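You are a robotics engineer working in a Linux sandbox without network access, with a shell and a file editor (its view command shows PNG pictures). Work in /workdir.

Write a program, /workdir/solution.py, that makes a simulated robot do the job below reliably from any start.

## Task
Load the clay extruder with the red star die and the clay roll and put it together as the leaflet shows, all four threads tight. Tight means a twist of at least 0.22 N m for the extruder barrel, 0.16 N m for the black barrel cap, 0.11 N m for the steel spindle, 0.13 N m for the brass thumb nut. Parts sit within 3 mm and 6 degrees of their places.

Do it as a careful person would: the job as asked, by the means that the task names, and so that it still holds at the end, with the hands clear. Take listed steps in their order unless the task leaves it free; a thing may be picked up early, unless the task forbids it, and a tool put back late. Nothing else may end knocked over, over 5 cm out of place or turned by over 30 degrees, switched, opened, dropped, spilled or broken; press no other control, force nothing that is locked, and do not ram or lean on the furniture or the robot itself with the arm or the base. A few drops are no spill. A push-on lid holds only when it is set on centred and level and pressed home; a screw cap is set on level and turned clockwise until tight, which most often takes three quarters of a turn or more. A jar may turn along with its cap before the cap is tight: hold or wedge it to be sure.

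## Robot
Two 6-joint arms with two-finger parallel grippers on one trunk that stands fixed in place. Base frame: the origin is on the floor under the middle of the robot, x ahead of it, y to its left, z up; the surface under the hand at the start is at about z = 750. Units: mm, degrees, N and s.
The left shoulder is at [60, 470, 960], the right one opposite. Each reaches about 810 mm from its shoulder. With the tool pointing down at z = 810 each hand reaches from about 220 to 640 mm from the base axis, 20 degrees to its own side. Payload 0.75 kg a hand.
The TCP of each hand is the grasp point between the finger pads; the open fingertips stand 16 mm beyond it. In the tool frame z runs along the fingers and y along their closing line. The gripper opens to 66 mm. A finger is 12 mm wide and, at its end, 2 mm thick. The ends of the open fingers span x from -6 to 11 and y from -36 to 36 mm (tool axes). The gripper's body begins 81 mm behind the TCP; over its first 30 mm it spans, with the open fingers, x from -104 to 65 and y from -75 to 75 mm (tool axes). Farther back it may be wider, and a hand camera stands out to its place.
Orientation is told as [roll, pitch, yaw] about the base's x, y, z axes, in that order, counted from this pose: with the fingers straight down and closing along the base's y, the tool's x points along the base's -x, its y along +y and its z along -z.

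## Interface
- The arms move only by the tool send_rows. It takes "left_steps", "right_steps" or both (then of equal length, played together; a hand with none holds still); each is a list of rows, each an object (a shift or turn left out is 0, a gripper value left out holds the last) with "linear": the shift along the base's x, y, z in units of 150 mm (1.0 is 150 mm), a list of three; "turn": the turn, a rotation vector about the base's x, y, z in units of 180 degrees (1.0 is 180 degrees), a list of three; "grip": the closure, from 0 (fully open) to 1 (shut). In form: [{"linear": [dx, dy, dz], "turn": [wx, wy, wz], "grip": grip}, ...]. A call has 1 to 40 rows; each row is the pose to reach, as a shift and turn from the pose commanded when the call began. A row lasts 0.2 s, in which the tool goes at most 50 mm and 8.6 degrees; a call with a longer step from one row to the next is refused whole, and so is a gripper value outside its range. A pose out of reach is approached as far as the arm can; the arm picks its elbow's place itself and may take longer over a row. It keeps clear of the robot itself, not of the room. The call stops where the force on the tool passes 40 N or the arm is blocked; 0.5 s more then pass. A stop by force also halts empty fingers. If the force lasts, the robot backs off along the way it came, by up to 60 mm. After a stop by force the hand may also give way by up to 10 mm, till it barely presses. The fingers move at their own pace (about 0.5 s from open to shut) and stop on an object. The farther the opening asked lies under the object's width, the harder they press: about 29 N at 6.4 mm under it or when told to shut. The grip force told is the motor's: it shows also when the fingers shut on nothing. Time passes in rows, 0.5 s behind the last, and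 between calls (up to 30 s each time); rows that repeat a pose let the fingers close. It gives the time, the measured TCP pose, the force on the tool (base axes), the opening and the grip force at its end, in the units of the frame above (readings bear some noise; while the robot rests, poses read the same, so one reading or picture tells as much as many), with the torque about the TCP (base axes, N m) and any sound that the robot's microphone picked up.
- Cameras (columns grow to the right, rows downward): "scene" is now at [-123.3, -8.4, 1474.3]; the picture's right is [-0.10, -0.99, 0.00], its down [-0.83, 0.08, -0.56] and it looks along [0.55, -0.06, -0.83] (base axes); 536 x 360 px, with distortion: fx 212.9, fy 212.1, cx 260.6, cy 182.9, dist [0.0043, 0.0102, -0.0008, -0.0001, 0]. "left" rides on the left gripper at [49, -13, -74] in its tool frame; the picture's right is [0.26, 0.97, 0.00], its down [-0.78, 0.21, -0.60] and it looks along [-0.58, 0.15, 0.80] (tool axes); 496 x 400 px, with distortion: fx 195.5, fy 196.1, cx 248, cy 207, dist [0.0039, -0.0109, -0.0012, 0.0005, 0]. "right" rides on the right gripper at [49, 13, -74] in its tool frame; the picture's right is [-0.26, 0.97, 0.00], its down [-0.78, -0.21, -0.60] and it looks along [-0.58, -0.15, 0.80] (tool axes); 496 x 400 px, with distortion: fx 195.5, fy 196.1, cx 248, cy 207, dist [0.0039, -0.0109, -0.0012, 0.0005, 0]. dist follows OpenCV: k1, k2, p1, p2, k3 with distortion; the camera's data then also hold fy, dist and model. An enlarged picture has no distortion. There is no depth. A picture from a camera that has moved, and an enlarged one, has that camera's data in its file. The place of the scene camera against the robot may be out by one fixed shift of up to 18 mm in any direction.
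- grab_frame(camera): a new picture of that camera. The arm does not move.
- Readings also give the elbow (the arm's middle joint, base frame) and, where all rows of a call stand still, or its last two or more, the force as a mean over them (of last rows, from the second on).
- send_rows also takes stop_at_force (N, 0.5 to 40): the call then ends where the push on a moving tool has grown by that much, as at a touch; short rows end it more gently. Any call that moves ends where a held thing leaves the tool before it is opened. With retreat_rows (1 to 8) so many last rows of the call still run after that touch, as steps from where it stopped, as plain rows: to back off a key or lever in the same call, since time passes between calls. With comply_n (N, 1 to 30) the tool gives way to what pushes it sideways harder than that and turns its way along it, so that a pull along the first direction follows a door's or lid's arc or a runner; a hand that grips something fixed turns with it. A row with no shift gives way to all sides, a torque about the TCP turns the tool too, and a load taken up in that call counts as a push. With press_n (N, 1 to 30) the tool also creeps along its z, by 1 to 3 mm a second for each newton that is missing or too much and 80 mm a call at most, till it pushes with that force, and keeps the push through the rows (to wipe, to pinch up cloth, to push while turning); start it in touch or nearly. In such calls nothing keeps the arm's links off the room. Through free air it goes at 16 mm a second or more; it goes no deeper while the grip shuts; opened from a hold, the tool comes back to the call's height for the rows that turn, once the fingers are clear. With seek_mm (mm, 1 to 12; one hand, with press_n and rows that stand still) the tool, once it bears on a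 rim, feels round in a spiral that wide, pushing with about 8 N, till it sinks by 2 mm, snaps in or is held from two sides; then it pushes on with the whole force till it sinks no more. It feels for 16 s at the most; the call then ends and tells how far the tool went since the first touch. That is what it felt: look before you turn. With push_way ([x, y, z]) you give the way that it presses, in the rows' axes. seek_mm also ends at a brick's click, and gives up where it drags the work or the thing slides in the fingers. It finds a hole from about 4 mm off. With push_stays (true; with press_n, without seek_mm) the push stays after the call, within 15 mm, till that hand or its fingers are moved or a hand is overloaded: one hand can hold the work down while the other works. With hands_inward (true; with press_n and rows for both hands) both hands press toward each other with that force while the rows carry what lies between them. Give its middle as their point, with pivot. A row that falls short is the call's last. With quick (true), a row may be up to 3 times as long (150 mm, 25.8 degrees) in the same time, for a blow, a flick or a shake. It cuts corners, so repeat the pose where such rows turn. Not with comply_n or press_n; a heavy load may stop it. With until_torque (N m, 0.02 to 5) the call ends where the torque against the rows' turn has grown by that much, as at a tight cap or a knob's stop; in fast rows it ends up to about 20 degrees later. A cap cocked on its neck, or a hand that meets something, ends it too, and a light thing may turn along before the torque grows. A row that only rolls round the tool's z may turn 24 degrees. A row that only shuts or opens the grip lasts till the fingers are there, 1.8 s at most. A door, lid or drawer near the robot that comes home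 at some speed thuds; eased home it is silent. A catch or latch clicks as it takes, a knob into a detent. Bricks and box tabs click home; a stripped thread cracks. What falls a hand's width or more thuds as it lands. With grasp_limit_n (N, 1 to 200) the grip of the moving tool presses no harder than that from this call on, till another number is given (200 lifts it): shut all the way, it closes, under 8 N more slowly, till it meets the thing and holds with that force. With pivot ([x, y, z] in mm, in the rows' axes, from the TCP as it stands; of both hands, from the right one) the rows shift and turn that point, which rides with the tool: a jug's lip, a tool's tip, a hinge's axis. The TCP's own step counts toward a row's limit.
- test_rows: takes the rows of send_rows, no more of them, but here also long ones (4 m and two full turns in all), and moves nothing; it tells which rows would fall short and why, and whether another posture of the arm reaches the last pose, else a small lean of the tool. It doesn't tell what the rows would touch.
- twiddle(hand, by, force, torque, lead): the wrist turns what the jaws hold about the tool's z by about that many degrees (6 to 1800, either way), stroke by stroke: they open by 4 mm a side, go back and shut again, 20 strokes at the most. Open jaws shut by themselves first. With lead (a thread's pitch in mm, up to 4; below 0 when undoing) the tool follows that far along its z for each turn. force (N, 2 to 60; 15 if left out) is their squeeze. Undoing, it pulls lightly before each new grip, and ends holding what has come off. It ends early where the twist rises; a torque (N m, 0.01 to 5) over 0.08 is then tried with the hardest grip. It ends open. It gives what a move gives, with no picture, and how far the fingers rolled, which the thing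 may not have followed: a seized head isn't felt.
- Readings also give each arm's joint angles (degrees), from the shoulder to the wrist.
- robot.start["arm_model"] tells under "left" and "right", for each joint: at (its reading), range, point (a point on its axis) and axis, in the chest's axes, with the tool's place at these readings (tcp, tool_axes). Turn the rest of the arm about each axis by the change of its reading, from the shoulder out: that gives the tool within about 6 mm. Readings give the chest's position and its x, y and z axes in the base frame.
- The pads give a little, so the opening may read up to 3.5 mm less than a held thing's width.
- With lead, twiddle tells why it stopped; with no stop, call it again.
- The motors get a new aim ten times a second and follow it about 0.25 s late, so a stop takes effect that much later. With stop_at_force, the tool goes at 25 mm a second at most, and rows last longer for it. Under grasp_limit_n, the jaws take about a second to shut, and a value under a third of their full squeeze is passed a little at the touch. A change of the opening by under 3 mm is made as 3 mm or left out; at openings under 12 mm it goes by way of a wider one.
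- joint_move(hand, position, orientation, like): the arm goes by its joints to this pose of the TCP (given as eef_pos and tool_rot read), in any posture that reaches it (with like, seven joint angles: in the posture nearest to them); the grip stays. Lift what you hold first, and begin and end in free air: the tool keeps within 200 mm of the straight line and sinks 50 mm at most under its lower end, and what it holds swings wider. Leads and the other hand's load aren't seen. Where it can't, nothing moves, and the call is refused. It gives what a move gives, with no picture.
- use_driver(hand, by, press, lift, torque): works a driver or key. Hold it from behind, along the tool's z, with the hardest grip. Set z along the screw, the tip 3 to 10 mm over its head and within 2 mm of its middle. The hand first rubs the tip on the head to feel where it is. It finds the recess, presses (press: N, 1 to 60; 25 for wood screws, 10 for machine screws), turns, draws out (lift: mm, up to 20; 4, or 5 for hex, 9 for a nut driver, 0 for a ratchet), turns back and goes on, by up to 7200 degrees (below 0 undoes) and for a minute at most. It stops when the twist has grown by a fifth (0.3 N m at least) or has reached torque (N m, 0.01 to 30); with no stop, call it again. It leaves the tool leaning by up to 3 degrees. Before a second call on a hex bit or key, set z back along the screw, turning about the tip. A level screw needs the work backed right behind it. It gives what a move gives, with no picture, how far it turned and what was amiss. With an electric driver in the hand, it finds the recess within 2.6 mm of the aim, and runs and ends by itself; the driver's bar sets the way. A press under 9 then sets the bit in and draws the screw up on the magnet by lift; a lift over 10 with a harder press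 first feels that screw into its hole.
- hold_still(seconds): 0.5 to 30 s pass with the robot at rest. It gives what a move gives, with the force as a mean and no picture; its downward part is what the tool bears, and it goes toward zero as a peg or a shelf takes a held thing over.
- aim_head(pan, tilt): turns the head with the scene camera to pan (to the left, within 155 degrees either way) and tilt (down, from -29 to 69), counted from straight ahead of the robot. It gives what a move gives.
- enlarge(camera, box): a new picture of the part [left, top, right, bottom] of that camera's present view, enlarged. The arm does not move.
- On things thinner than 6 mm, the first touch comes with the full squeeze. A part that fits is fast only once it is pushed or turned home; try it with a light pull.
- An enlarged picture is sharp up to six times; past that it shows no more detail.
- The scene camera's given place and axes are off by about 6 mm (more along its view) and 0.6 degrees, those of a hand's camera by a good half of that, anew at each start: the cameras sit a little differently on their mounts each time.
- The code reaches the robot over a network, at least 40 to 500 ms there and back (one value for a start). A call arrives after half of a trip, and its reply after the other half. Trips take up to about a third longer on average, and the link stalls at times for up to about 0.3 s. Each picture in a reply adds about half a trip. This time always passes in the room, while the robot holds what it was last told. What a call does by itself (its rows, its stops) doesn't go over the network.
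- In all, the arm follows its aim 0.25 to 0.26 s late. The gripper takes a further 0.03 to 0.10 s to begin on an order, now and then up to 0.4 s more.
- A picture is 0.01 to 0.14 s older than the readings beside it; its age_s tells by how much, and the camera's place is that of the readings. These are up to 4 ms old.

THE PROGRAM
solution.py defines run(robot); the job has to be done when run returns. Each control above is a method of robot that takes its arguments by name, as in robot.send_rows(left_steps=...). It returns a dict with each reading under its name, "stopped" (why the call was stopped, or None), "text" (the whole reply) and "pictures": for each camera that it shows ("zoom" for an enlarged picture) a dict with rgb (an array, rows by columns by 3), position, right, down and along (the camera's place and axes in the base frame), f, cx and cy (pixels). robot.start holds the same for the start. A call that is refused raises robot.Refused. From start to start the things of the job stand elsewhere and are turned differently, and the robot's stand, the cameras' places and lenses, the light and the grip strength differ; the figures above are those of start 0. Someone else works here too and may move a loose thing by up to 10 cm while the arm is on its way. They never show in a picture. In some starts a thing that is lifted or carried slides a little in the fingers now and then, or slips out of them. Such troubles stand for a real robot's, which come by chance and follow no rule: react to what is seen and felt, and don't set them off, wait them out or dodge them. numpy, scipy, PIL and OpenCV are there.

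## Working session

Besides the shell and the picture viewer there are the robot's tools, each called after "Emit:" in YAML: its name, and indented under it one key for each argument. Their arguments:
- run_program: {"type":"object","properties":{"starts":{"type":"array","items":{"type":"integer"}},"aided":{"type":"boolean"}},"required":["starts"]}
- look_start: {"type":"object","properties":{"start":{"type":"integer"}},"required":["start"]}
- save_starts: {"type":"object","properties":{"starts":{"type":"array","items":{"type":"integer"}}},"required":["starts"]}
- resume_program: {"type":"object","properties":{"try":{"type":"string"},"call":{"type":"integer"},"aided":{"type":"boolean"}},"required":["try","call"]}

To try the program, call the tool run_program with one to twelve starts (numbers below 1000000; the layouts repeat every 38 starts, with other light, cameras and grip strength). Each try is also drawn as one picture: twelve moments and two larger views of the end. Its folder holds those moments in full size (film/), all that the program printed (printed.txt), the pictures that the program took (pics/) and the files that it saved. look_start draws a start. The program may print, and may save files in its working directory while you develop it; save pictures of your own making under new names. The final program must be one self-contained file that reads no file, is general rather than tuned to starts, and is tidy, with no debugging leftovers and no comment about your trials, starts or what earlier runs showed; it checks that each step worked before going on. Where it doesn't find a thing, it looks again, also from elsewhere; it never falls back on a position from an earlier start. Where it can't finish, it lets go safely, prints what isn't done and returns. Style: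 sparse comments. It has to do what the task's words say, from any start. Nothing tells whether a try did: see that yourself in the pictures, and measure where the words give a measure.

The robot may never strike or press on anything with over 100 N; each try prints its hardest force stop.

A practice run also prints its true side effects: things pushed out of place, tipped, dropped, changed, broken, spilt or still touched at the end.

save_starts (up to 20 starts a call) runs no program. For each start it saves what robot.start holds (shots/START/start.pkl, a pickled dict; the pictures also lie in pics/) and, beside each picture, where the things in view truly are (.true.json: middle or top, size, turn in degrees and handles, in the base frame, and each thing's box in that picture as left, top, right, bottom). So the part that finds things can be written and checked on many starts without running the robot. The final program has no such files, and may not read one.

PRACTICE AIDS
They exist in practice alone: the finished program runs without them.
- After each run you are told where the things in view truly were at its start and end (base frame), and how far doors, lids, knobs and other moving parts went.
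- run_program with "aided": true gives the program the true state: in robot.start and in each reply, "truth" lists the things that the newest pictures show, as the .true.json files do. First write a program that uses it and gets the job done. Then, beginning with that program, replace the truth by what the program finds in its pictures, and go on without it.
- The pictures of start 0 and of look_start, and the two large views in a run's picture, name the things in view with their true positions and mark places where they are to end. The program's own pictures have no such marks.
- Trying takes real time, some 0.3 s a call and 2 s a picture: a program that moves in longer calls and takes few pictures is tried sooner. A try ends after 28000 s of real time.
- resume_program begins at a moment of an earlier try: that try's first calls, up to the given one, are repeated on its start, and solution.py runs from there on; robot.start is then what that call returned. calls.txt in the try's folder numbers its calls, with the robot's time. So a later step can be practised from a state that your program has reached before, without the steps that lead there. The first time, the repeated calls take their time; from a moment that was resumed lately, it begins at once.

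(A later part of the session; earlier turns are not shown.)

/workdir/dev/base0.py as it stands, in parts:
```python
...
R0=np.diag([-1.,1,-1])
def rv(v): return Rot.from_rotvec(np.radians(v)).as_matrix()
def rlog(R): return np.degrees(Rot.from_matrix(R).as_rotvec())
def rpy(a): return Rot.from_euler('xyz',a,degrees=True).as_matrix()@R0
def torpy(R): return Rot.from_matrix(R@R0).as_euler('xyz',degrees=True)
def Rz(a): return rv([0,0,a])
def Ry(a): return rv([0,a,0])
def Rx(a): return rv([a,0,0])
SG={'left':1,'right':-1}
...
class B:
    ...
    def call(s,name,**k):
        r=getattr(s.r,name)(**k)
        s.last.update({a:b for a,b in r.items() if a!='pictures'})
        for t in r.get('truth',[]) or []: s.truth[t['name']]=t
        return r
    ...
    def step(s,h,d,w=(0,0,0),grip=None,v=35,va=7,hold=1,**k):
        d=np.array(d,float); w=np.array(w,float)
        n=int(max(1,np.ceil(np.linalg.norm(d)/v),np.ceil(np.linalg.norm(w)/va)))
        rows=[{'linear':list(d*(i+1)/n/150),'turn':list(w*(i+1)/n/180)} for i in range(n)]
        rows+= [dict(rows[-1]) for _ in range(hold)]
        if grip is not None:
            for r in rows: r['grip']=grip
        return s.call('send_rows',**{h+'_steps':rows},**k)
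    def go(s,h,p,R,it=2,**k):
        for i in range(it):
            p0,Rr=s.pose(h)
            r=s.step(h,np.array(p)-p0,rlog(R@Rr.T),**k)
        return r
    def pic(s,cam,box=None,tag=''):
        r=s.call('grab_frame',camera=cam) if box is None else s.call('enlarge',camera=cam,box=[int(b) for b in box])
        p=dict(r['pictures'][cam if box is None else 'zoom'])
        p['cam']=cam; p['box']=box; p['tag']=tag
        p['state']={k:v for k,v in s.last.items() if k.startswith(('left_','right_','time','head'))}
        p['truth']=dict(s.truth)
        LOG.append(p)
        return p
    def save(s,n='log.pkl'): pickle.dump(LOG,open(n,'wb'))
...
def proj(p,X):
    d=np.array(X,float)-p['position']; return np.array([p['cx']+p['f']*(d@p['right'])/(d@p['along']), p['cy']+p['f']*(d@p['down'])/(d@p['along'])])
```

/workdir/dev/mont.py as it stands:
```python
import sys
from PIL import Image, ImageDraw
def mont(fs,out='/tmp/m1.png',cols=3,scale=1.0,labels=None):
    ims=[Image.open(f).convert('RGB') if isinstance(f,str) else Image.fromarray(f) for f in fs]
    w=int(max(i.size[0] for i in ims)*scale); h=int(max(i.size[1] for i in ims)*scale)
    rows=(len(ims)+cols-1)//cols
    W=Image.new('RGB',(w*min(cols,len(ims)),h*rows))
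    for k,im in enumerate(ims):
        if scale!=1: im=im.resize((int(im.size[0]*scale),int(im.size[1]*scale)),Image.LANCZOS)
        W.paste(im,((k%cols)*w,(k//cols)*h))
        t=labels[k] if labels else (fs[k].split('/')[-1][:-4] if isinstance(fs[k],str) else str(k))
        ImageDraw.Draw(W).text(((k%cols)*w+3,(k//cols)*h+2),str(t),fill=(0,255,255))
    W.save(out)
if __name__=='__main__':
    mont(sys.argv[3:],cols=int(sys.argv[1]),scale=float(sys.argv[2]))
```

View /tmp/m1.png

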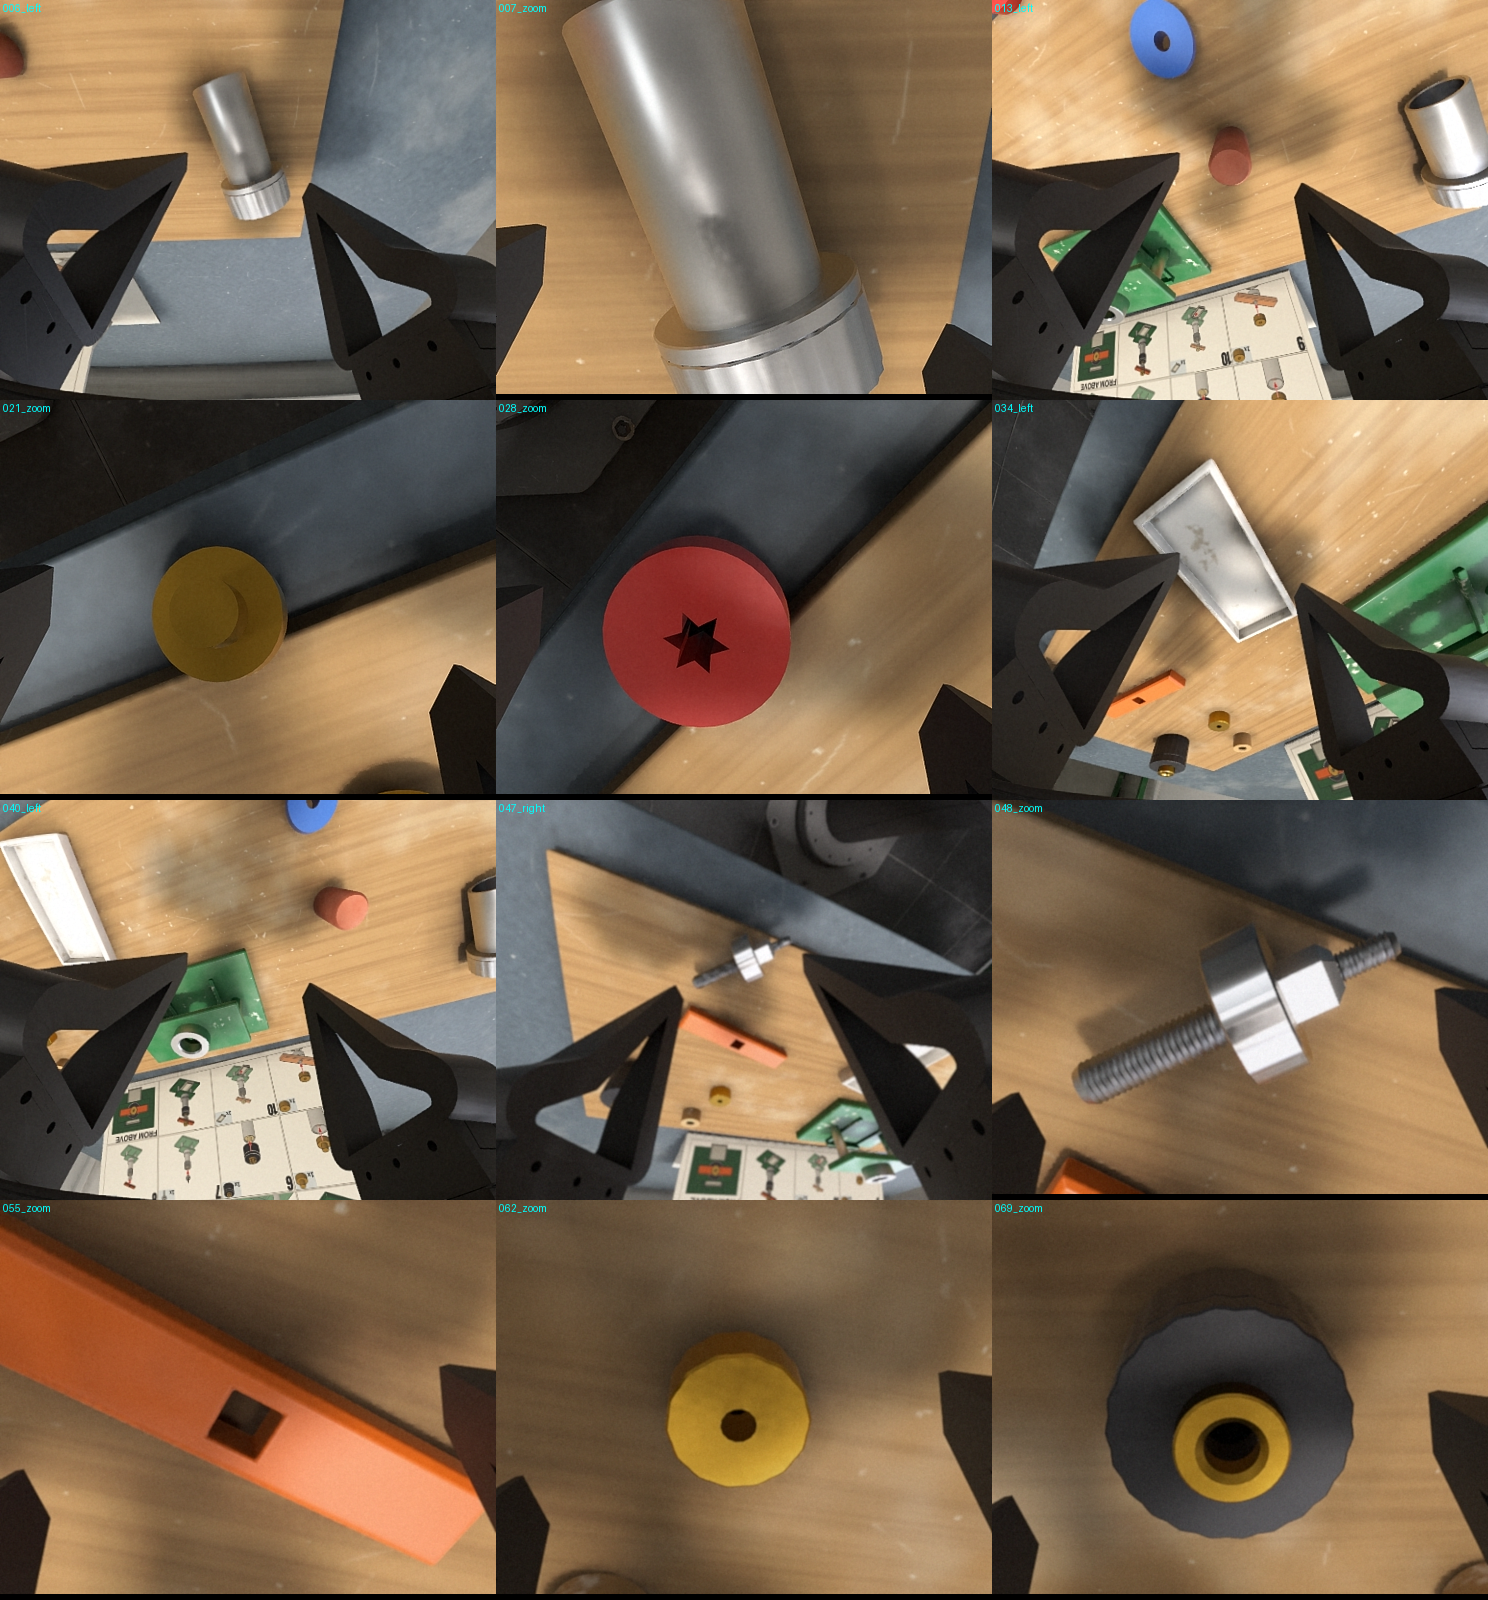

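```bash
cd /workdir/dev
cat > kin.py <<'EOF'
LIM=np.array([[-175,175],[-104,70],[2,178],[-175,175],[-105,126],[-175,175]],float)
def fk(h,q):
    s=SG[h]
    A=Rz(-s*q[0]); S=np.array([60.,470*s,960])
    U=A@Ry(q[1]); E=S+U@[60,0,300]
    F=U@Ry(q[2]); W=E+F@[0,0,300]
    T=F@Rz(-s*q[3])@Ry(q[4])@Rz(-s*q[5])
    return W+T[:,2]*199.6,T
def ik(h,p,R,flip=False):
    s=SG[h]; d=np.array(p)-R[:,2]*199.6-[60,470*s,960]
    az=np.degrees(np.arctan2(d[1],d[0])); r=np.hypot(d[0],d[1]); D=np.linalg.norm(d)
    L1=np.hypot(60,300); L2=300; o=np.degrees(np.arctan2(60,300))
    c=(D*D-L1*L1-L2*L2)/(2*L1*L2)
    if abs(c)>1: return None
    e=np.arccos(c)
    a=np.degrees(np.arctan2(r,d[2])-np.arctan2(L2*np.sin(e),L1+L2*np.cos(e)))
    q1,q2=a-o,np.degrees(e)+o
    M=(Rz(az)@Ry(q1+q2)).T@R
    x,y,z=Rot.from_matrix(M).as_euler('ZYZ',degrees=True)
    if flip: x,y,z=x+180,-y,z+180
    w=lambda t:(t+180)%360-180
    return np.array([-s*az,q1,q2,w(-s*x),y,w(-s*z)])
def q6(q): return np.array([q[0],q[1],q[3],q[4],q[5],q[6]],float)
EOF
python3 - <<'EOF'
exec(open('base0.py').read()); exec(open('kin.py').read())
L=pickle.load(open('../runs/004_start0/log.pkl','rb'))
for p in L[:20:3]:
    s=p['state']
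    for h in SG:
        q=q6(s[h+'_joint angles']); P,T=fk(h,q)
        print(h,np.round(P-s[h+'_eef_pos'],1),np.round(rlog(T@rpy(s[h+'_tool_rot']).T),1), np.round(ik(h,s[h+'_eef_pos'],rpy(s[h+'_tool_rot']))-q,1))
for p in L[:20:4]:
    h=p['cam']; s=p['state']; R=rpy(s[h+'_tool_rot'])
    print(h,np.round(R.T@(p['position']-s[h+'_eef_pos']),1),[np.round(R.T@p[k],3) for k in('right','down','along')], p['age_s'])
print([(p['box'],p['f'],p['cx'],p['cy'],p['rgb'].shape) for p in L[:4]])
EOF
cat > t2.py <<'EOF'
def run(robot):
    b=B(robot)
    b.go('left',[300,450,1000],Rz(0)@R0,it=1); b.go('right',[300,-450,1000],R0,it=1)
    b.call('aim_head',pan=0,tilt=50)
    p=b.pic('scene')
    c=np.array(b.truth['extruder ware board']['centre'])
    for y in (-300,-100,100,300):
        for x in (-90,90):
            u,v=proj(p,c+[x,y,0]); k=p['f']/213
            b.pic('scene',[u-45*k,v-30*k,u+45*k,v+30*k])
    rng=np.random.default_rng(1)
    for h in ('left','right'):
        s=SG[h]; n=0
        while n<36:
            P=np.array([rng.uniform(280,520),s*rng.uniform(-40,380),rng.uniform(880,1020)])
            az=np.degrees(np.arctan2(P[1]-470*s,P[0]-60))
            R=Rz(az+rng.uniform(-40,40))@Ry(rng.uniform(-45,15))@Rx(rng.uniform(-20,20))@R0@Rz(rng.uniform(-120,120))
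            q=ik(h,P,R)
            if q is None or q[2]<40 or (q<LIM[:,0]+8).any() or (q>LIM[:,1]-8).any() or abs(q[4])<20: continue
            cam=R@[-.58,.15*s,.8]
            X=P+cam*(760-P[2])/min(cam[2],-.05)
            if abs(X[0]-c[0])>150 or abs(X[1]-c[1])>330: continue
            try: b.call('joint_move',hand=h,position=list(P),orientation=list(torpy(R)),like=[q[0],q[1],0,*q[2:]])
            except robot.Refused as e: print(e); continue
            b.call('hold_still',seconds=.5)
            b.pic(h); n+=1
            if n%4==0:
                b.step(h,rng.normal(0,5,3),rng.normal(0,2,3),hold=3); b.pic(h)
        b.call('joint_move',hand=h,position=[300,450*s,1000],orientation=[0,0,0])
    b.save()
EOF
cat base0.py kin.py t2.py > ../solution.py
```

```text
left [ 0.3 -0.2 -0.2] [ 0.1  0.1 -0.1] [-0.  -0.1  0.2  0.1 -0.2 -0. ]
right [0.2 0.4 0.6] [-0.  0. -0.] [-0.  -0.1  0.2 -0.  -0.2 -0. ]
left [ 0.1  0.1 -0.6] [ 0.1  0.2 -0.1] [ 0.  -0.2  0.2  0.  -0.2  0.1]
right [0.5 0.4 0.1] [-0.  0. -0.] [-0.  -0.1  0.2 -0.  -0.1 -0. ]
left [-0.3 -0.6 -0.2] [-0.  -0.  -0.1] [-0.1 -0.1  0.1  0.  -0.   0. ]
right [0.5 0.3 0.4] [-0.   0.   0.1] [ 0.  -0.1  0.2 -0.  -0.1  0.1]
left [ 0.4  0.1 -0. ] [-0.  0. -0.] [ 0.  -0.   0.1 -0.  -0.   0. ]
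right [0.2 0.1 0.4] [-0.   0.   0.1] [-0.  -0.1  0.1 -0.  -0.1  0.1]
left [ 0.2 -0.5  0.1] [0.  0.1 0. ] [-0.1 -0.1  0.1 -0.  -0.1 -0.1]
right [0.  0.1 0.1] [-0.  -0.   0.1] [-0.  -0.   0.   0.1 -0.  -0. ]
left [ 0.7 -0.2  0.5] [ 0.  -0.  -0.2] [-0.  -0.1  0.2  0.  -0.1  0.1]
right [0.3 0.4 0.4] [-0. -0. -0.] [-0.  -0.   0.2  0.  -0.1 -0. ]
left [0.5 0.  0.2] [ 0.1  0.1 -0.2] [ 0.  -0.1  0.2  0.  -0.1  0.2]
right [-0.1  0.2 -0.3] [-0.   0.1  0.1] [-0.  -0.1  0.1 -0.  -0.1  0. ]
left [ 48.  -14.2 -75. ] [array([ 0.255,  0.967, -0.001]), array([-0.776,  0.204, -0.596]), array([-0.576,  0.153,  0.803])] 0.044
left [ 47.5 -13.8 -74.9] [array([ 0.255,  0.967, -0.001]), array([-0.776,  0.204, -0.596]), array([-0.576,  0.153,  0.803])] 0.038
left [ 47.5 -13.2 -75.1] [array([ 0.255,  0.967, -0.   ]), array([-0.776,  0.205, -0.596]), array([-0.577,  0.152,  0.803])] 0.044
right [ 49.   13.3 -74.6] [array([-0.257,  0.966,  0.   ]), array([-0.775, -0.206, -0.597]), array([-0.577, -0.154,  0.802])] 0.029
right [ 49.   13.3 -74.9] [array([-0.257,  0.966,  0.   ]), array([-0.775, -0.206, -0.597]), array([-0.577, -0.154,  0.802])] 0.044
[(None, 195.5, 248.0, 207.0, (400, 496, 3)), ([np.float64(173.48710324804497), np.float64(84.79549798849666), np.float64(323.48710324804495), np.float64(204.79549798849666)], 644.9, 248.1, 404.0, (394, 496, 3)), (None, 195.5, 248.0, 207.0, (400, 496, 3)), ([np.float64(174.246263202608), np.float64(86.0178851615488), np.float64(324.246263202608), np.float64(206.0178851615488)], 644.9, 244.7, 397.3, (394, 496, 3))]
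```

Emit:
run_program:
  starts: [0,6]
  aided: true

```text
start 0: the program ran to its end; ended at 279 s after 266 calls; force stops 0; side effects: none; picture: runs/005_start0/film.png
truly, at the start (base frame, mm): extruder stand middle [500.0, 30.0, 797.0], turned -90.0 degrees; red star die middle [268.0, 109.0, 760.0], turned 124.0 degrees; red clay roll middle [421.0, 201.0, 788.0], turned 33.0 degrees; brass piston middle [267.0, 322.0, 767.0], turned -178.0 degrees; orange handle bar middle [378.0, -221.0, 766.0], turned 76.0 degrees; white catch slide middle [351.0, -46.0, 768.0], turned -105.0 degrees; extruder barrel middle [486.0, 363.0, 783.0], turned -162.0 degrees; black barrel cap middle [472.0, -307.0, 780.0], turned -117.0 degrees; steel spindle middle [299.0, -248.0, 775.0], turned 30.0 degrees; brass thumb nut middle [478.0, -207.0, 766.0], turned -12.0 degrees; extruder ware board middle [440.0, 30.0, 763.0], turned -90.0 degrees; blue round die middle [345.0, 190.0, 769.0], turned -90.0 degrees; yellow square die middle [345.0, 340.0, 769.0], turned -90.0 degrees; extruder leaflet middle [718.0, -8.0, 883.0], turned -89.0 degrees
truly, at the end (base frame, mm): extruder stand middle [500.0, 30.0, 797.0], turned -90.0 degrees; red star die middle [268.0, 109.0, 760.0], turned 124.0 degrees; red clay roll middle [421.0, 201.0, 788.0], turned 33.0 degrees; brass piston middle [267.0, 322.0, 767.0], turned -178.0 degrees; orange handle bar middle [378.0, -221.0, 766.0], turned 76.0 degrees; white catch slide middle [351.0, -46.0, 768.0], turned -105.0 degrees; extruder barrel middle [486.0, 363.0, 783.0], turned -162.0 degrees; black barrel cap middle [472.0, -307.0, 780.0], turned -117.0 degrees; steel spindle middle [299.0, -248.0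, 775.0], turned 30.0 degrees; brass thumb nut middle [478.0, -207.0, 766.0], turned -12.0 degrees; yellow square die middle [345.0, 340.0, 769.0], turned -90.0 degrees; blue round die middle [345.0, 190.0, 769.0], turned -90.0 degrees

start 6: the program ran to its end; ended at 277 s after 266 calls; force stops 0; side effects: none; picture: runs/005_start6/film.png
truly, at the start (base frame, mm): extruder stand middle [500.0, 30.0, 797.0], turned -90.0 degrees; red star die middle [555.0, 256.0, 769.0], turned 133.0 degrees; red clay roll middle [527.0, 339.0, 788.0], turned 54.0 degrees; brass piston middle [425.0, 150.0, 772.0], turned 0.0 degrees; orange handle bar middle [365.0, -136.0, 766.0], turned 69.0 degrees; white catch slide middle [323.0, 93.0, 768.0], turned 59.0 degrees; extruder barrel middle [506.0, 156.0, 783.0], turned 6.0 degrees; black barrel cap middle [564.0, -93.0, 780.0], turned -175.0 degrees; steel spindle middle [298.0, -268.0, 775.0], turned -19.0 degrees; brass thumb nut middle [598.0, -231.0, 766.0], turned -148.0 degrees; blue round die middle [345.0, 190.0, 769.0], turned -90.0 degrees; extruder ware board middle [440.0, 30.0, 763.0], turned -90.0 degrees; yellow square die middle [345.0, 340.0, 769.0], turned -90.0 degrees; extruder leaflet middle [711.0, 33.0, 883.0], turned -91.0 degrees
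truly, at the end (base frame, mm): extruder stand middle [500.0, 30.0, 797.0], turned -90.0 degrees; red star die middle [555.0, 256.0, 769.0], turned 133.0 degrees; red clay roll middle [527.0, 339.0, 788.0], turned 54.0 degrees; brass piston middle [425.0, 150.0, 772.0], turned 0.0 degrees; orange handle bar middle [365.0, -136.0, 766.0], turned 69.0 degrees; white catch slide middle [323.0, 93.0, 768.0], turned 59.0 degrees; extruder barrel middle [506.0, 156.0, 783.0], turned 6.0 degrees; black barrel cap middle [564.0, -93.0, 780.0], turned -175.0 degrees; steel spindle middle [298.0, -268.0, 775.0], turned -19.0 degrees; brass thumb nut middle [598.0, -231.0, 766.0], turned -148.0 degrees; yellow square die middle [345.0, 340.0, 769.0], turned -90.0 degrees; blue round die middle [345.0, 190.0, 769.0], turned -90.0 degrees
```

```bash
cd /workdir; ls runs; 
```

```text
002_start0
003_start0
004_start0
005_start0
005_start6
```

```bash
cd /workdir/dev; cat > ortho0.py <<'EOF'
exec(open('base0.py').read()); exec(open('kin.py').read())
def camR(p):
    R=np.stack([p['right'],p['down'],p['along']],1); u,_,v=np.linalg.svd(R); return u@v
def project(p,X,R=None,C=None):
    R=camR(p) if R is None else R; C=p['position'] if C is None else C
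    d=(X-C)@R; z=np.maximum(d[...,2],1e-3); x=d[...,0]/z; y=d[...,1]/z
    if p.get('dist') is not None:
        k1,k2,p1,p2,k3=p['dist']; r2=np.minimum(x*x+y*y,4); g=1+k1*r2+k2*r2*r2+k3*r2**3
        x,y=x*g+2*p1*x*y+p2*(r2+2*x*x), y*g+p1*(r2+2*y*y)+2*p2*x*y
    return np.stack([p['cx']+p['f']*x,p['cy']+p.get('fy',p['f'])*y],-1)
def grid(x0,x1,y0,y1,s,z):
    xs=np.arange(x1,x0,-s); ys=np.arange(y1,y0,-s)
    X,Y=np.meshgrid(xs,ys,indexing='ij'); return np.stack([X,Y,np.full_like(X,z)],-1)
def warp(p,G,R=None,C=None):
    uv=project(p,G,R,C).astype(np.float32); h,w=p['rgb'].shape[:2]
    m=np.minimum(np.minimum(uv[...,0],w-1-uv[...,0]),np.minimum(uv[...,1],h-1-uv[...,1]))
    return cv2.remap(p['rgb'],uv[...,0],uv[...,1],cv2.INTER_LINEAR),m
EOF
python3 - <<'EOF'
exec(open('ortho0.py').read())
from mont import mont
out=[]
for s in (0,6):
    L=pickle.load(open(f'../runs/005_start{s}/log.pkl','rb'))
    G=grid(230,650,-420,480,0.7,760.)
    O=np.zeros(G.shape,np.uint8); M=np.zeros(G.shape[:2])
    for p in L[1:9]:
        im,m=warp(p,G); k=m>M; O[k]=im[k]; M[k]=m[k]
    out.append(O)
mont(out,cols=1)
EOF
```

```text
(no output)
```

View /tmp/m1.png

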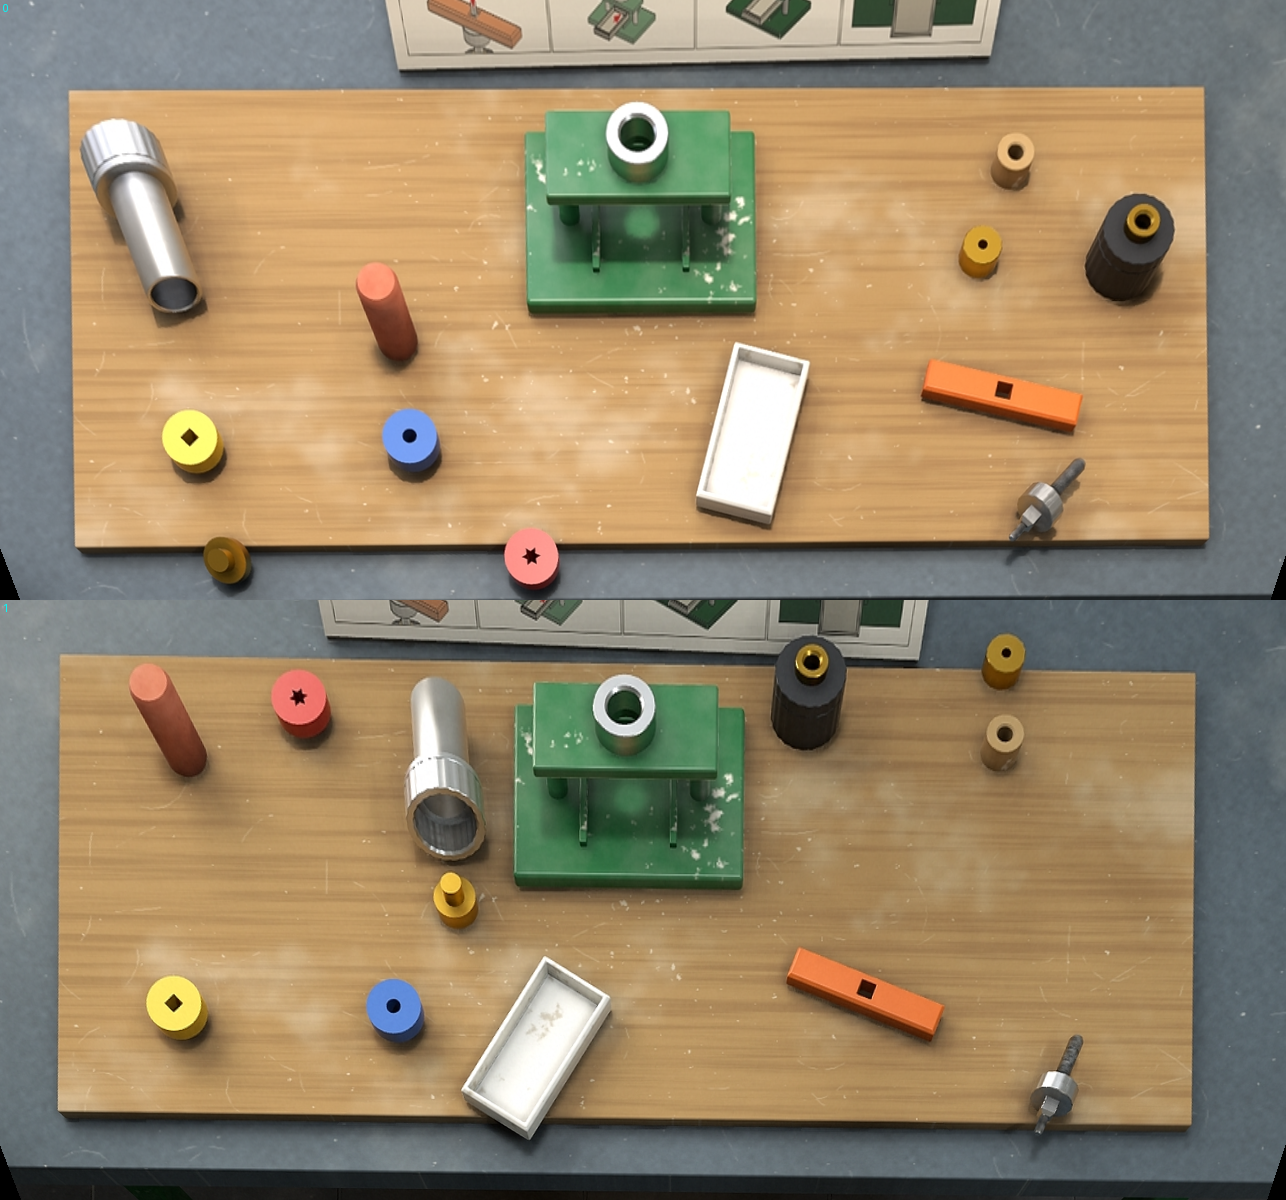

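```bash
cd /workdir/dev; cat > loc0.py <<'EOF'
exec(open('ortho0.py').read())
from scipy.optimize import least_squares
from scipy.ndimage import map_coordinates, gaussian_filter1d
def wood(im,ref):
    f=np.log(cv2.GaussianBlur(im,(0,0),.8).astype(np.float32)+6)
    a=f[...,0]-f[...,1]; b=f[...,1]-f[...,2]
    return (a>.08)&(a<.5)&(b>.12)&(b<.8)&(a<1.1*b+.05)&(a>.3*b)&(f[...,1]>3.7)
def mblur(a,m,s):
    return cv2.GaussianBlur(a*m,(0,0),s)/np.maximum(cv2.GaussianBlur(m,(0,0),s),1e-3)
def feat(g,m,s):
    m=m.astype(np.float32); a=mblur(g,m,s); f=a-mblur(g,m,3*s)
    v=np.sqrt(mblur(f*f,m,12*s)); return f/(v+.003)
def board_fit(tiles,c,yaw=0):
    R=camR(tiles[0]); C=tiles[0]['position'].copy()
    A=Rz(yaw); t=np.linspace(-.97,.97,120)
    P=[];N=[]
    for sx in(-1,1):
        P+=[[sx*160,400*k,0] for k in t]; N+=[[sx,0,0]]*len(t)
        P+=[[160*k,400*sx,0] for k in t[::2]]; N+=[[0,sx,0]]*len(t[::2])
    P=np.array(P,float)@A.T+[c[0],c[1],760]; N=np.array(N,float)@A.T
    for rng in (25,5,2):
        obs=[]
        s=np.arange(-rng-2,rng+2,.25)
        for p in tiles:
            uv=project(p,P[:,None]+N[:,None]*s[None,:,None],R,C); h,w=p['rgb'].shape[:2]
            ok=(uv>2).all((1,2))&(uv[...,0]<w-3).all(1)&(uv[...,1]<h-3).all(1)
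            if not ok.any(): continue
            uv=uv[ok].astype(np.float32); im=cv2.remap(p['rgb'].astype(np.float32),uv[...,0],uv[...,1],cv2.INTER_LINEAR)
            g=-gaussian_filter1d(im[...,0]-im[...,2]*.5,2,axis=1,order=1); k=g[:,4:-4].argmax(1)+4; i=np.arange(len(k))
            for j,kk,u in zip(np.nonzero(ok)[0],k,uv[i,k]): obs.append((p,j,u))
        def res(x):
            R2=rv(x[:3])@R; C2=C+x[3:]; o=[]
            for p,j,u in obs:
                d=R2@[(u[0]-p['cx'])/p['f'],(u[1]-p['cy'])/p['f'],1]; X=C2+d*(760-C2[2])/d[2]; o.append((X-P[j])@N[j])
            return np.array(o)
        r=least_squares(res,np.zeros(6),loss='cauchy',f_scale=rng/10); R=rv(r.x[:3])@R; C=C+r.x[3:]
    print('scene err',np.round(rlog(R@camR(tiles[0]).T),2),np.round(C-tiles[0]['position'],1),np.median(abs(r.fun)))
    return R,C
class Map:
    def __init__(s,tiles,c,yaw=0):
        s.R,s.C=board_fit(tiles,c,yaw); s.c=c
        s.G=grid(c[0]-220,c[0]+220,c[1]-460,c[1]+460,1.,760.)
        O=np.zeros(s.G.shape,np.uint8); M=np.zeros(s.G.shape[:2])
        for p in tiles:
            im,m=warp(p,s.G,s.R,s.C); k=m>M; O[k]=im[k]; M[k]=m[k]
        s.O=O; L=(s.G-[c[0],c[1],0])@Rz(yaw); s.inb=(abs(L[...,0])<160)&(abs(L[...,1])<400)
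        s.w=wood(O,None)&s.inb; s.m=cv2.erode(s.w.astype(np.uint8),np.ones((5,5)))>0
        g=np.log(O.astype(np.float32).sum(2)+10)
        s.F={k:feat(g,s.m,k) for k in (1.3,2.5)}
    def locate(s,p,R,C,dbg=None):
        G2=s.G[::3,::3]
        def col(im):
            f=np.log(im.astype(np.float32)+10); return np.stack([f[...,0]-f[...,1],f[...,1]-f[...,2]],-1)
        ref=col(cv2.GaussianBlur(s.O,(0,0),1.5)[::3,::3])
        dark=cv2.dilate((cv2.GaussianBlur(p['rgb'],(0,0),1).max(2)<75).astype(np.uint8),np.ones((5,5)))
        pd=dict(p,rgb=dark)
        for it in range(12):
            sg=(8,8,6,6,4,4,3,3,2,2,2,2)[it]
            im,m=warp(p,G2,R,C); d,_=warp(pd,G2,R,C)
            m=((m>2)&(d==0)&(np.linalg.norm(G2-C,axis=2)<3*(C[2]-760))).astype(np.float32); a=col(im)
            J=[];r=[]
            for k in range(2):
                A=mblur(a[...,k],m,sg); Bm=mblur(ref[...,k],m,sg); ok=m>0
                A=A-np.median((A-Bm)[ok])
                J.append(s.jac(G2,(A+Bm)/2,C,3,ok)); r.append((A-Bm)[ok])
            J=np.concatenate(J); r=np.concatenate(r); w=1/(1+(r/.06)**2)
            H=J.T@(J*w[:,None]); H+=np.diag([0,0,0,1,1,1])*H[3:,3:].trace()*.3+np.eye(6)*1e-9
            x=np.linalg.solve(H,J.T@(r*w))
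            Wp=C+R@[0,0,0]; R=rv(x[:3])@R; C=C+x[3:]
        g=np.log(p['rgb'].astype(np.float32).sum(2)+10); wm=cv2.erode(wood(p['rgb'],None).astype(np.uint8),np.ones((5,5)))
        for sg in (2.5,)*6+(1.3,)*8:
            a,m=warp(dict(p,rgb=g),s.G,R,C); d,_=warp(dict(p,rgb=wm),s.G,R,C)
            ok=(m>2)&(d>0)&s.m&(np.linalg.norm(s.G-C,axis=2)<450)
            if ok.sum()<3000: return None
            A=feat(a,ok,sg); Bm=feat(np.log(s.O.astype(np.float32).sum(2)+10),ok,sg)
            ok=cv2.erode(ok.astype(np.uint8),np.ones((5,5)))>0
            J=s.jac(s.G,(A+Bm)/2,C,1,ok); r=(A-Bm)[ok]; w=1/(1+(r/.6)**2)
            H=J.T@(J*w[:,None]); x=np.linalg.solve(H,J.T@(r*w))*1.5
            R=rv(x[:3])@R; C=C+x[3:]
        ncc=np.corrcoef(A[ok],Bm[ok])[0,1]
        if dbg is not None: dbg.append(np.uint8(np.clip(128+50*np.stack([A,Bm,Bm],-1)*ok[...,None],0,255)))
        return R,C,ncc,np.sqrt(np.diag(np.linalg.inv(H)))*4,x
    def jac(s,G,F,C,st,ok):
        gx,gy=np.gradient(F); g=np.stack([-gx[ok]/st,-gy[ok]/st],1); d=G[ok]-C
        g3=np.concatenate([g,-(g*d[:,:2]).sum(1,keepdims=True)/d[:,2:]],1)
        return np.concatenate([np.cross(d,g3)*np.pi/180,g3],1)
if __name__=='__main__':
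    import sys
    run=sys.argv[1]
    L=pickle.load(open(f'../runs/{run}/log.pkl','rb'))
    M=Map(L[1:9],np.array(L[0]['truth']['extruder ware board']['centre']))
    out=[];dbg=[]
    for i,p in enumerate(L[9:]):
        r=M.locate(p,camR(p),p['position'].copy(),dbg)
        if r is None: continue
        R,C,ncc,sd,x=r
        if i<14 or i>80: print(i,p['cam'],'%.2f'%ncc,np.round(rlog(R@camR(p).T),1),np.round(C-p['position'],1),np.round(sd,2),np.round(abs(x).max(),2))
        out.append(dict(h=p['cam'],R=R,C=C,ncc=ncc,sd=sd,R0=camR(p),C0=p['position'],state=p['state'],i=i+9))
    print(np.round(np.sort([o['ncc'] for o in out]),2))
    pickle.dump(out,open(f'../runs/{run}/loc.pkl','wb'))
    from mont import mont; mont(dbg[:6],cols=2,scale=.7)
EOF
time python3 loc0.py 005_start0
```

```text
scene err [-0.52  0.09 -0.69] [ 7.8 12.   6.4] 0.0024256144923242573
0 left 0.82 [ 2.4  1.4 -0.4] [1.7 7.  5.8] [0.08 0.1  0.06 0.34 0.46 0.47] 0.0
1 left 0.89 [ 2.1  1.6 -1.4] [3.8 7.8 5.1] [0.04 0.06 0.03 0.24 0.23 0.25] 0.0
2 left 0.91 [ 0.9  1.6 -2.7] [3.2 5.1 0.8] [0.05 0.07 0.03 0.28 0.22 0.32] 0.0
3 left 0.77 [ 2.2  0.9 -0.7] [1.4 3.6 4.1] [0.12 0.12 0.04 0.65 0.74 0.47] 0.0
4 left 0.79 [ 2.2  0.9 -0.7] [1.4 3.3 3.8] [0.12 0.12 0.04 0.69 0.76 0.49] 0.0
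5 left 0.91 [ 2.4  1.8 -0.7] [6.5 2.6 5. ] [0.06 0.07 0.03 0.34 0.35 0.2 ] 0.0
6 left 0.86 [ 1.4  1.7 -2.4] [5.  7.8 3.3] [0.07 0.12 0.03 0.4  0.24 0.37] 0.01
7 left 0.93 [ 2.3  1.6 -0.8] [7.2 5.  7.8] [0.06 0.07 0.02 0.4  0.38 0.21] 0.0
8 left 0.93 [ 1.6  1.9 -1.9] [3.9 7.6 2.9] [0.08 0.07 0.03 0.35 0.43 0.4 ] 0.0
9 left 0.93 [ 1.5  1.9 -2. ] [3.4 7.9 1.8] [0.08 0.07 0.04 0.37 0.48 0.45] 0.0
10 left 0.89 [ 2.   1.1 -2. ] [3.6 9.  3.2] [0.07 0.07 0.03 0.29 0.27 0.41] 0.0
11 left 0.89 [ 1.9  1.7 -1. ] [2.6 4.7 8. ] [0.1  0.08 0.03 0.38 0.57 0.33] 0.0
12 left 0.90 [ 2.1  1.5 -1.4] [7.  6.1 7.6] [0.04 0.08 0.02 0.34 0.21 0.17] 0.0
13 left 0.89 [ 2.   1.8 -1.1] [3.5 7.5 5.7] [0.11 0.1  0.04 0.59 0.64 0.27] 0.0
81 right 0.80 [ 2.3  4.  -5.7] [12.9 -5.7  5. ] [0.07 0.08 0.02 0.37 0.42 0.24] 0.0
82 right 0.79 [ 1.9  2.2 -5.8] [0.2 3.6 3. ] [0.05 0.06 0.03 0.23 0.36 0.3 ] 0.0
83 right 0.85 [ 3.6  3.3 -5.8] [ 12.3 -10.9   4.1] [0.08 0.1  0.03 0.46 0.42 0.21] 0.0
84 right 0.85 [ 3.5  3.2 -5.8] [ 12.  -10.5   3.7] [0.07 0.09 0.03 0.44 0.4  0.18] 0.0
85 right 0.84 [ 3.3  1.9 -5.8] [ -2.1 -14.1  -3. ] [0.1  0.11 0.03 0.56 0.52 0.31] 0.0
86 right 0.79 [ 2.5  1.3 -5.5] [-7.7 -2.2 -1.6] [0.08 0.08 0.04 0.31 0.53 0.49] 0.0
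87 right 0.79 [ 3.9  2.6 -4.6] [ -3.5 -10.4  -1.9] [0.15 0.12 0.05 0.7  0.84 0.56] 0.0
88 right 0.47 [ 2.7  0.8 -5.8] [-7.1 -4.8 -7.4] [0.08 0.13 0.04 0.48 0.34 0.36] 0.21
89 right 0.40 [ 1.4  1.3 -7.6] [-5.6  0.7 -6. ] [0.08 0.14 0.05 0.48 0.35 0.39] 0.11
[0.4  0.47 0.64 0.65 0.71 0.72 0.72 0.72 0.73 0.74 0.74 0.74 0.74 0.74
 0.75 0.75 0.77 0.77 0.78 0.78 0.79 0.79 0.79 0.79 0.79 0.79 0.79 0.79
 0.79 0.79 0.8  0.8  0.8  0.8  0.8  0.81 0.81 0.81 0.81 0.81 0.81 0.82
 0.82 0.82 0.82 0.83 0.83 0.84 0.84 0.85 0.85 0.85 0.85 0.85 0.85 0.85
 0.85 0.85 0.86 0.86 0.86 0.87 0.87 0.87 0.88 0.88 0.89 0.89 0.89 0.89
 0.89 0.89 0.9  0.9  0.9  0.91 0.91 0.91 0.91 0.91 0.92 0.92 0.92 0.92
 0.92 0.93 0.93 0.93 0.93 0.94]
real	3m7.589s
user	3m16.382s
sys	0m18.605s
```

```bash
cd /workdir/dev; (OMP_NUM_THREADS=1 python3 loc0.py 005_start6 > /tmp/l6.txt &) ; cat > fit0.py <<'EOF'
exec(open('ortho0.py').read())
from scipy.optimize import least_squares
import sys
np.set_printoptions(precision=2,suppress=True,linewidth=160)
def frames(h,q):
    s=SG[h]
    A=Rz(-s*q[0]); S=np.array([60.,470*s,960])
    U=A@Ry(q[1]); E=S+U@[60,0,300]
    F=U@Ry(q[2]); W=E+F@[0,0,300]
    F2=F@Rz(-s*q[3]); T=F2@Ry(q[4])@Rz(-s*q[5])
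    ax=[np.array([0,0,-s]),A[:,1],A[:,1],-s*F[:,2],F2[:,1],-s*T[:,2]]
    return ax,[S,S,E,W,W,W],T
def grav(h,q):
    ax,pt,T=frames(h,q); S,E,W=pt[0],pt[2],pt[3]
    ms=[(1,.8,(S+E)/2),(2,.9,(E+W)/2),(5,.85,W+T[:,2]*80)]
    return np.array([sum(m*np.cross(c-pt[j],[0,0,-9.8e-3])@ax[j] for k,m,c in ms if k>=j) for j in range(6)])
D=pickle.load(open(f'../runs/{sys.argv[1]}/loc.pkl','rb'))
for h in SG:
    d=[o for o in D if o['h']==h and o['ncc']>.6]
    Q=np.array([q6(o['state'][h+'_joint angles']) for o in d]); Gv=np.array([grav(h,q) for q in Q])
    def model(x,mode):
        out=[]
        for o,q,g in zip(d,Q,Gv):
            P0,T0=fk(h,q); Rc=T0.T@o['R0']; tc=T0.T@(o['C0']-P0)
            dq=x[:6].copy()
            if mode>=1: dq=dq+x[16:22]*g
            if mode>=2: dq=dq+x[22:28]*np.tanh(g/.05)
            P,T=fk(h,q+dq); R=T@rv(x[6:9])@Rc; C=P+T@(tc+x[9:12])
            Z=Rz(x[15]); R=Z@R; C=Z@(C-[440,0,0])+[440,0,0]+x[12:15]
            out.append(np.r_[rlog(o['R']@R.T)*3,o['C']-C])
        return np.array(out)
    for mode in (0,1,2):
        pri=np.r_[[4]*6,[.4]*3,[3]*3,[1]*3,.3,[3]*6,[1]*6]
        r=least_squares(lambda x:np.r_[model(x,mode).ravel(),x/pri],np.zeros(28),loss='soft_l1')
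        e=model(r.x,mode)/[3,3,3,1,1,1]; x=r.x
        print(h,mode,'rms',e.std(0),'off',x[:6],'cam',x[6:12],'base',x[12:16],'k',x[16:22],'b',x[22:])
    # residual in joint space
    res=[]
    for o,q,ee in zip(d,Q,e):
        ax,pt,T=frames(h,q); J=np.array([np.r_[a*3,np.cross(a,o['C']-p)*np.pi/180] for a,p in zip(ax,pt)]).T
        res.append(np.linalg.lstsq(np.r_[J,np.eye(6)*.3],np.r_[ee*[3,3,3,1,1,1],np.zeros(6)],rcond=None)[0])
    res=np.array(res); print('joint res sd',res.std(0))
    pickle.dump((Q,Gv,res,[o['i'] for o in d]),open(f'/tmp/res_{h}.pkl','wb'))
import matplotlib; matplotlib.use('Agg'); import matplotlib.pyplot as plt
f,a=plt.subplots(4,6,figsize=(15,8))
for k,h in enumerate(SG):
    Q,Gv,res,I=pickle.load(open(f'/tmp/res_{h}.pkl','rb'))
    for j in range(6):
        a[2*k,j].plot(Q[:,j],res[:,j],'.'); a[2*k+1,j].plot(np.arcsinh(np.diff(Q[:,j])),res[1:,j],'r.')
plt.tight_layout(); plt.savefig('/tmp/m1.png')
EOF
python3 fit0.py 005_start0; python3 -c "import numba" ; pip list 2>/dev/null | head -40 | tr '\n' ' '
```

```text
left 0 rms [0.1  0.06 0.08 0.37 0.35 0.4 ] off [-0.02 -0.08 -0.03 -0.91  2.55 -0.34] cam [ 0.15  0.04 -0.02  3.02  0.2  -5.09] base [ 4.96 -1.39 -1.   -0.44] k [0. 0. 0. 0. 0. 0.] b [0. 0. 0. 0. 0. 0.]
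left 1 rms [0.11 0.07 0.08 0.36 0.33 0.38] off [-0.07  0.14  0.12 -0.9   2.55 -0.37] cam [ 0.14  0.04 -0.02  3.01  0.2  -5.  ] base [ 4.34 -1.33 -0.67 -0.46] k [ 0.   -0.02 -0.07  0.07  0.13  0.  ] b [0. 0. 0. 0. 0. 0.]
left 2 rms [0.1  0.07 0.08 0.36 0.32 0.37] off [-0.06  0.12  0.12 -0.89  2.56 -0.37] cam [ 0.14  0.04 -0.01  3.01  0.19 -5.  ] base [ 4.37 -1.34 -0.68 -0.46] k [ 0.   -0.02 -0.07  0.61 -0.13 -0.  ] b [-0.    0.01  0.01 -0.09  0.04  0.  ]
joint res sd [0.04 0.09 0.14 0.18 0.12 0.19]
right 0 rms [0.11 0.08 0.05 0.38 0.52 0.35] off [-1.36 -0.2   0.27  3.55  0.02  3.39] cam [ 0.22 -0.6   0.    2.13  3.39 -0.32] base [-0.41 -1.75 -0.23  0.34] k [0. 0. 0. 0. 0. 0.] b [0. 0. 0. 0. 0. 0.]
right 1 rms [0.11 0.08 0.05 0.38 0.51 0.34] off [-1.35 -0.2   0.55  3.56  0.05  3.39] cam [ 0.23 -0.61 -0.    2.09  3.4  -0.4 ] base [-0.43 -1.86 -0.39  0.33] k [-0.    0.   -0.09 -0.1  -0.05  0.  ] b [0. 0. 0. 0. 0. 0.]
right 2 rms [0.1  0.08 0.05 0.38 0.52 0.34] off [-1.35 -0.19  0.51  3.56  0.05  3.39] cam [ 0.23 -0.61 -0.    2.09  3.4  -0.4 ] base [-0.43 -1.86 -0.39  0.33] k [ 0.    0.   -0.09  0.07 -0.02  0.  ] b [-0.   -0.01  0.03 -0.03 -0.    0.  ]
joint res sd [0.11 0.09 0.14 0.15 0.12 0.17]Traceback (most recent call last):
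  File "/workdir/dev/fit0.py", line 44, in <module>
    import matplotlib; matplotlib.use('Agg'); import matplotlib.pyplot as plt
    ^^^^^^^^^^^^^^^^^
ModuleNotFoundError: No module named 'matplotlib'
Traceback (most recent call last):
  File "<string>", line 1, in <module>
    import numba
ModuleNotFoundError: No module named 'numba'
```

```bash
cd /workdir/dev; sed -i '/^import matplotlib/,$d' fit0.py; sleep 150; tail -8 /tmp/l6.txt; head -1 /tmp/l6.txt; python3 fit0.py 005_start6 | cut -c1-230
```

```text
Traceback (most recent call last):
  File "/workdir/dev/fit0.py", line 17, in <module>
    D=pickle.load(open(f'../runs/{sys.argv[1]}/loc.pkl','rb'))
                  ~~~~^^^^^^^^^^^^^^^^^^^^^^^^^^^^^^^^^^^^^^^
FileNotFoundError: [Errno 2] No such file or directory: '../runs/005_start6/loc.pkl'
```

```bash
cd /workdir/dev; sleep 20; tail -8 /tmp/l6.txt; head -1 /tmp/l6.txt; python3 fit0.py 005_start6 | cut -c1-230; ps aux | grep loc0 | head -3
```

```text
89 right 0.83 [ 1.6 -0.6 -0.5] [-5.3  2.1 -5. ] [0.07 0.13 0.03 0.42 0.28 0.29] 0.05
[0.68 0.69 0.69 0.71 0.71 0.73 0.73 0.73 0.73 0.74 0.74 0.74 0.74 0.75
 0.75 0.75 0.76 0.76 0.76 0.76 0.77 0.77 0.77 0.77 0.77 0.77 0.78 0.78
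 0.78 0.78 0.78 0.78 0.78 0.79 0.79 0.79 0.8  0.8  0.8  0.8  0.8  0.8
 0.8  0.8  0.8  0.81 0.82 0.82 0.82 0.82 0.83 0.83 0.83 0.83 0.83 0.83
 0.83 0.84 0.84 0.84 0.84 0.84 0.84 0.85 0.85 0.86 0.86 0.86 0.87 0.88
 0.88 0.88 0.88 0.89 0.89 0.89 0.89 0.89 0.89 0.9  0.9  0.9  0.9  0.9
 0.9  0.9  0.9  0.9  0.91 0.91]
scene err [-0.54  0.14  0.4 ] [-8.8 -7.4  7.3] 0.003926673145400628
left 0 rms [0.06 0.06 0.04 0.34 0.24 0.33] off [-0.17 -0.03  0.13 -0.08  0.84  1.01] cam [-0.18  0.04 -0.03 -4.98  2.78  6.04] base [ 2.6  -1.91 -0.78 -0.19] k [0. 0. 0. 0. 0. 0.] b [0. 0. 0. 0. 0. 0.]
left 1 rms [0.06 0.07 0.04 0.34 0.23 0.29] off [-0.17  0.03  0.46 -0.08  0.88  1.  ] cam [-0.19  0.04 -0.03 -4.99  2.78  5.93] base [ 2.4  -1.8  -0.89 -0.19] k [ 0.   -0.   -0.11 -0.21 -0.06  0.  ] b [0. 0. 0. 0. 0. 0.]
left 2 rms [0.06 0.07 0.04 0.34 0.23 0.29] off [-0.17  0.03  0.43 -0.08  0.88  1.  ] cam [-0.19  0.04 -0.03 -4.99  2.78  5.93] base [ 2.41 -1.81 -0.89 -0.19] k [-0.   -0.   -0.11 -0.03 -0.07 -0.  ] b [-0.    0.    0.03 -0.03  0.  
joint res sd [0.05 0.08 0.14 0.12 0.13 0.14]
right 0 rms [0.17 0.1  0.11 0.64 0.68 0.75] off [ 0.24  0.08  0.29 -0.39 -2.06  1.64] cam [-0.39 -0.17 -0.02 -0.07  1.92  0.35] base [-3.64 -1.33 -0.36 -0.35] k [0. 0. 0. 0. 0. 0.] b [0. 0. 0. 0. 0. 0.]
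right 1 rms [0.16 0.09 0.11 0.65 0.7  0.73] off [ 0.27 -0.17  0.12 -0.39 -2.07  1.65] cam [-0.39 -0.16 -0.02  0.01  1.93  0.2 ] base [-3.1  -1.22 -0.73 -0.37] k [ 0.    0.02  0.08 -0.29 -0.02  0.  ] b [0. 0. 0. 0. 0. 0.]
right 2 rms [0.16 0.09 0.11 0.63 0.7  0.73] off [ 0.27 -0.17  0.11 -0.4  -2.07  1.65] cam [-0.39 -0.16 -0.02  0.01  1.92  0.21] base [-3.1  -1.22 -0.72 -0.37] k [ 0.    0.02  0.08 -0.65  0.12  0.  ] b [ 0.   -0.01  0.01  0.07 -0.0
joint res sd [0.14 0.13 0.21 0.19 0.18 0.2 ]
agent     1317  0.0  0.0   4320  2672 ?        S    21:31   0:00 grep loc0
```

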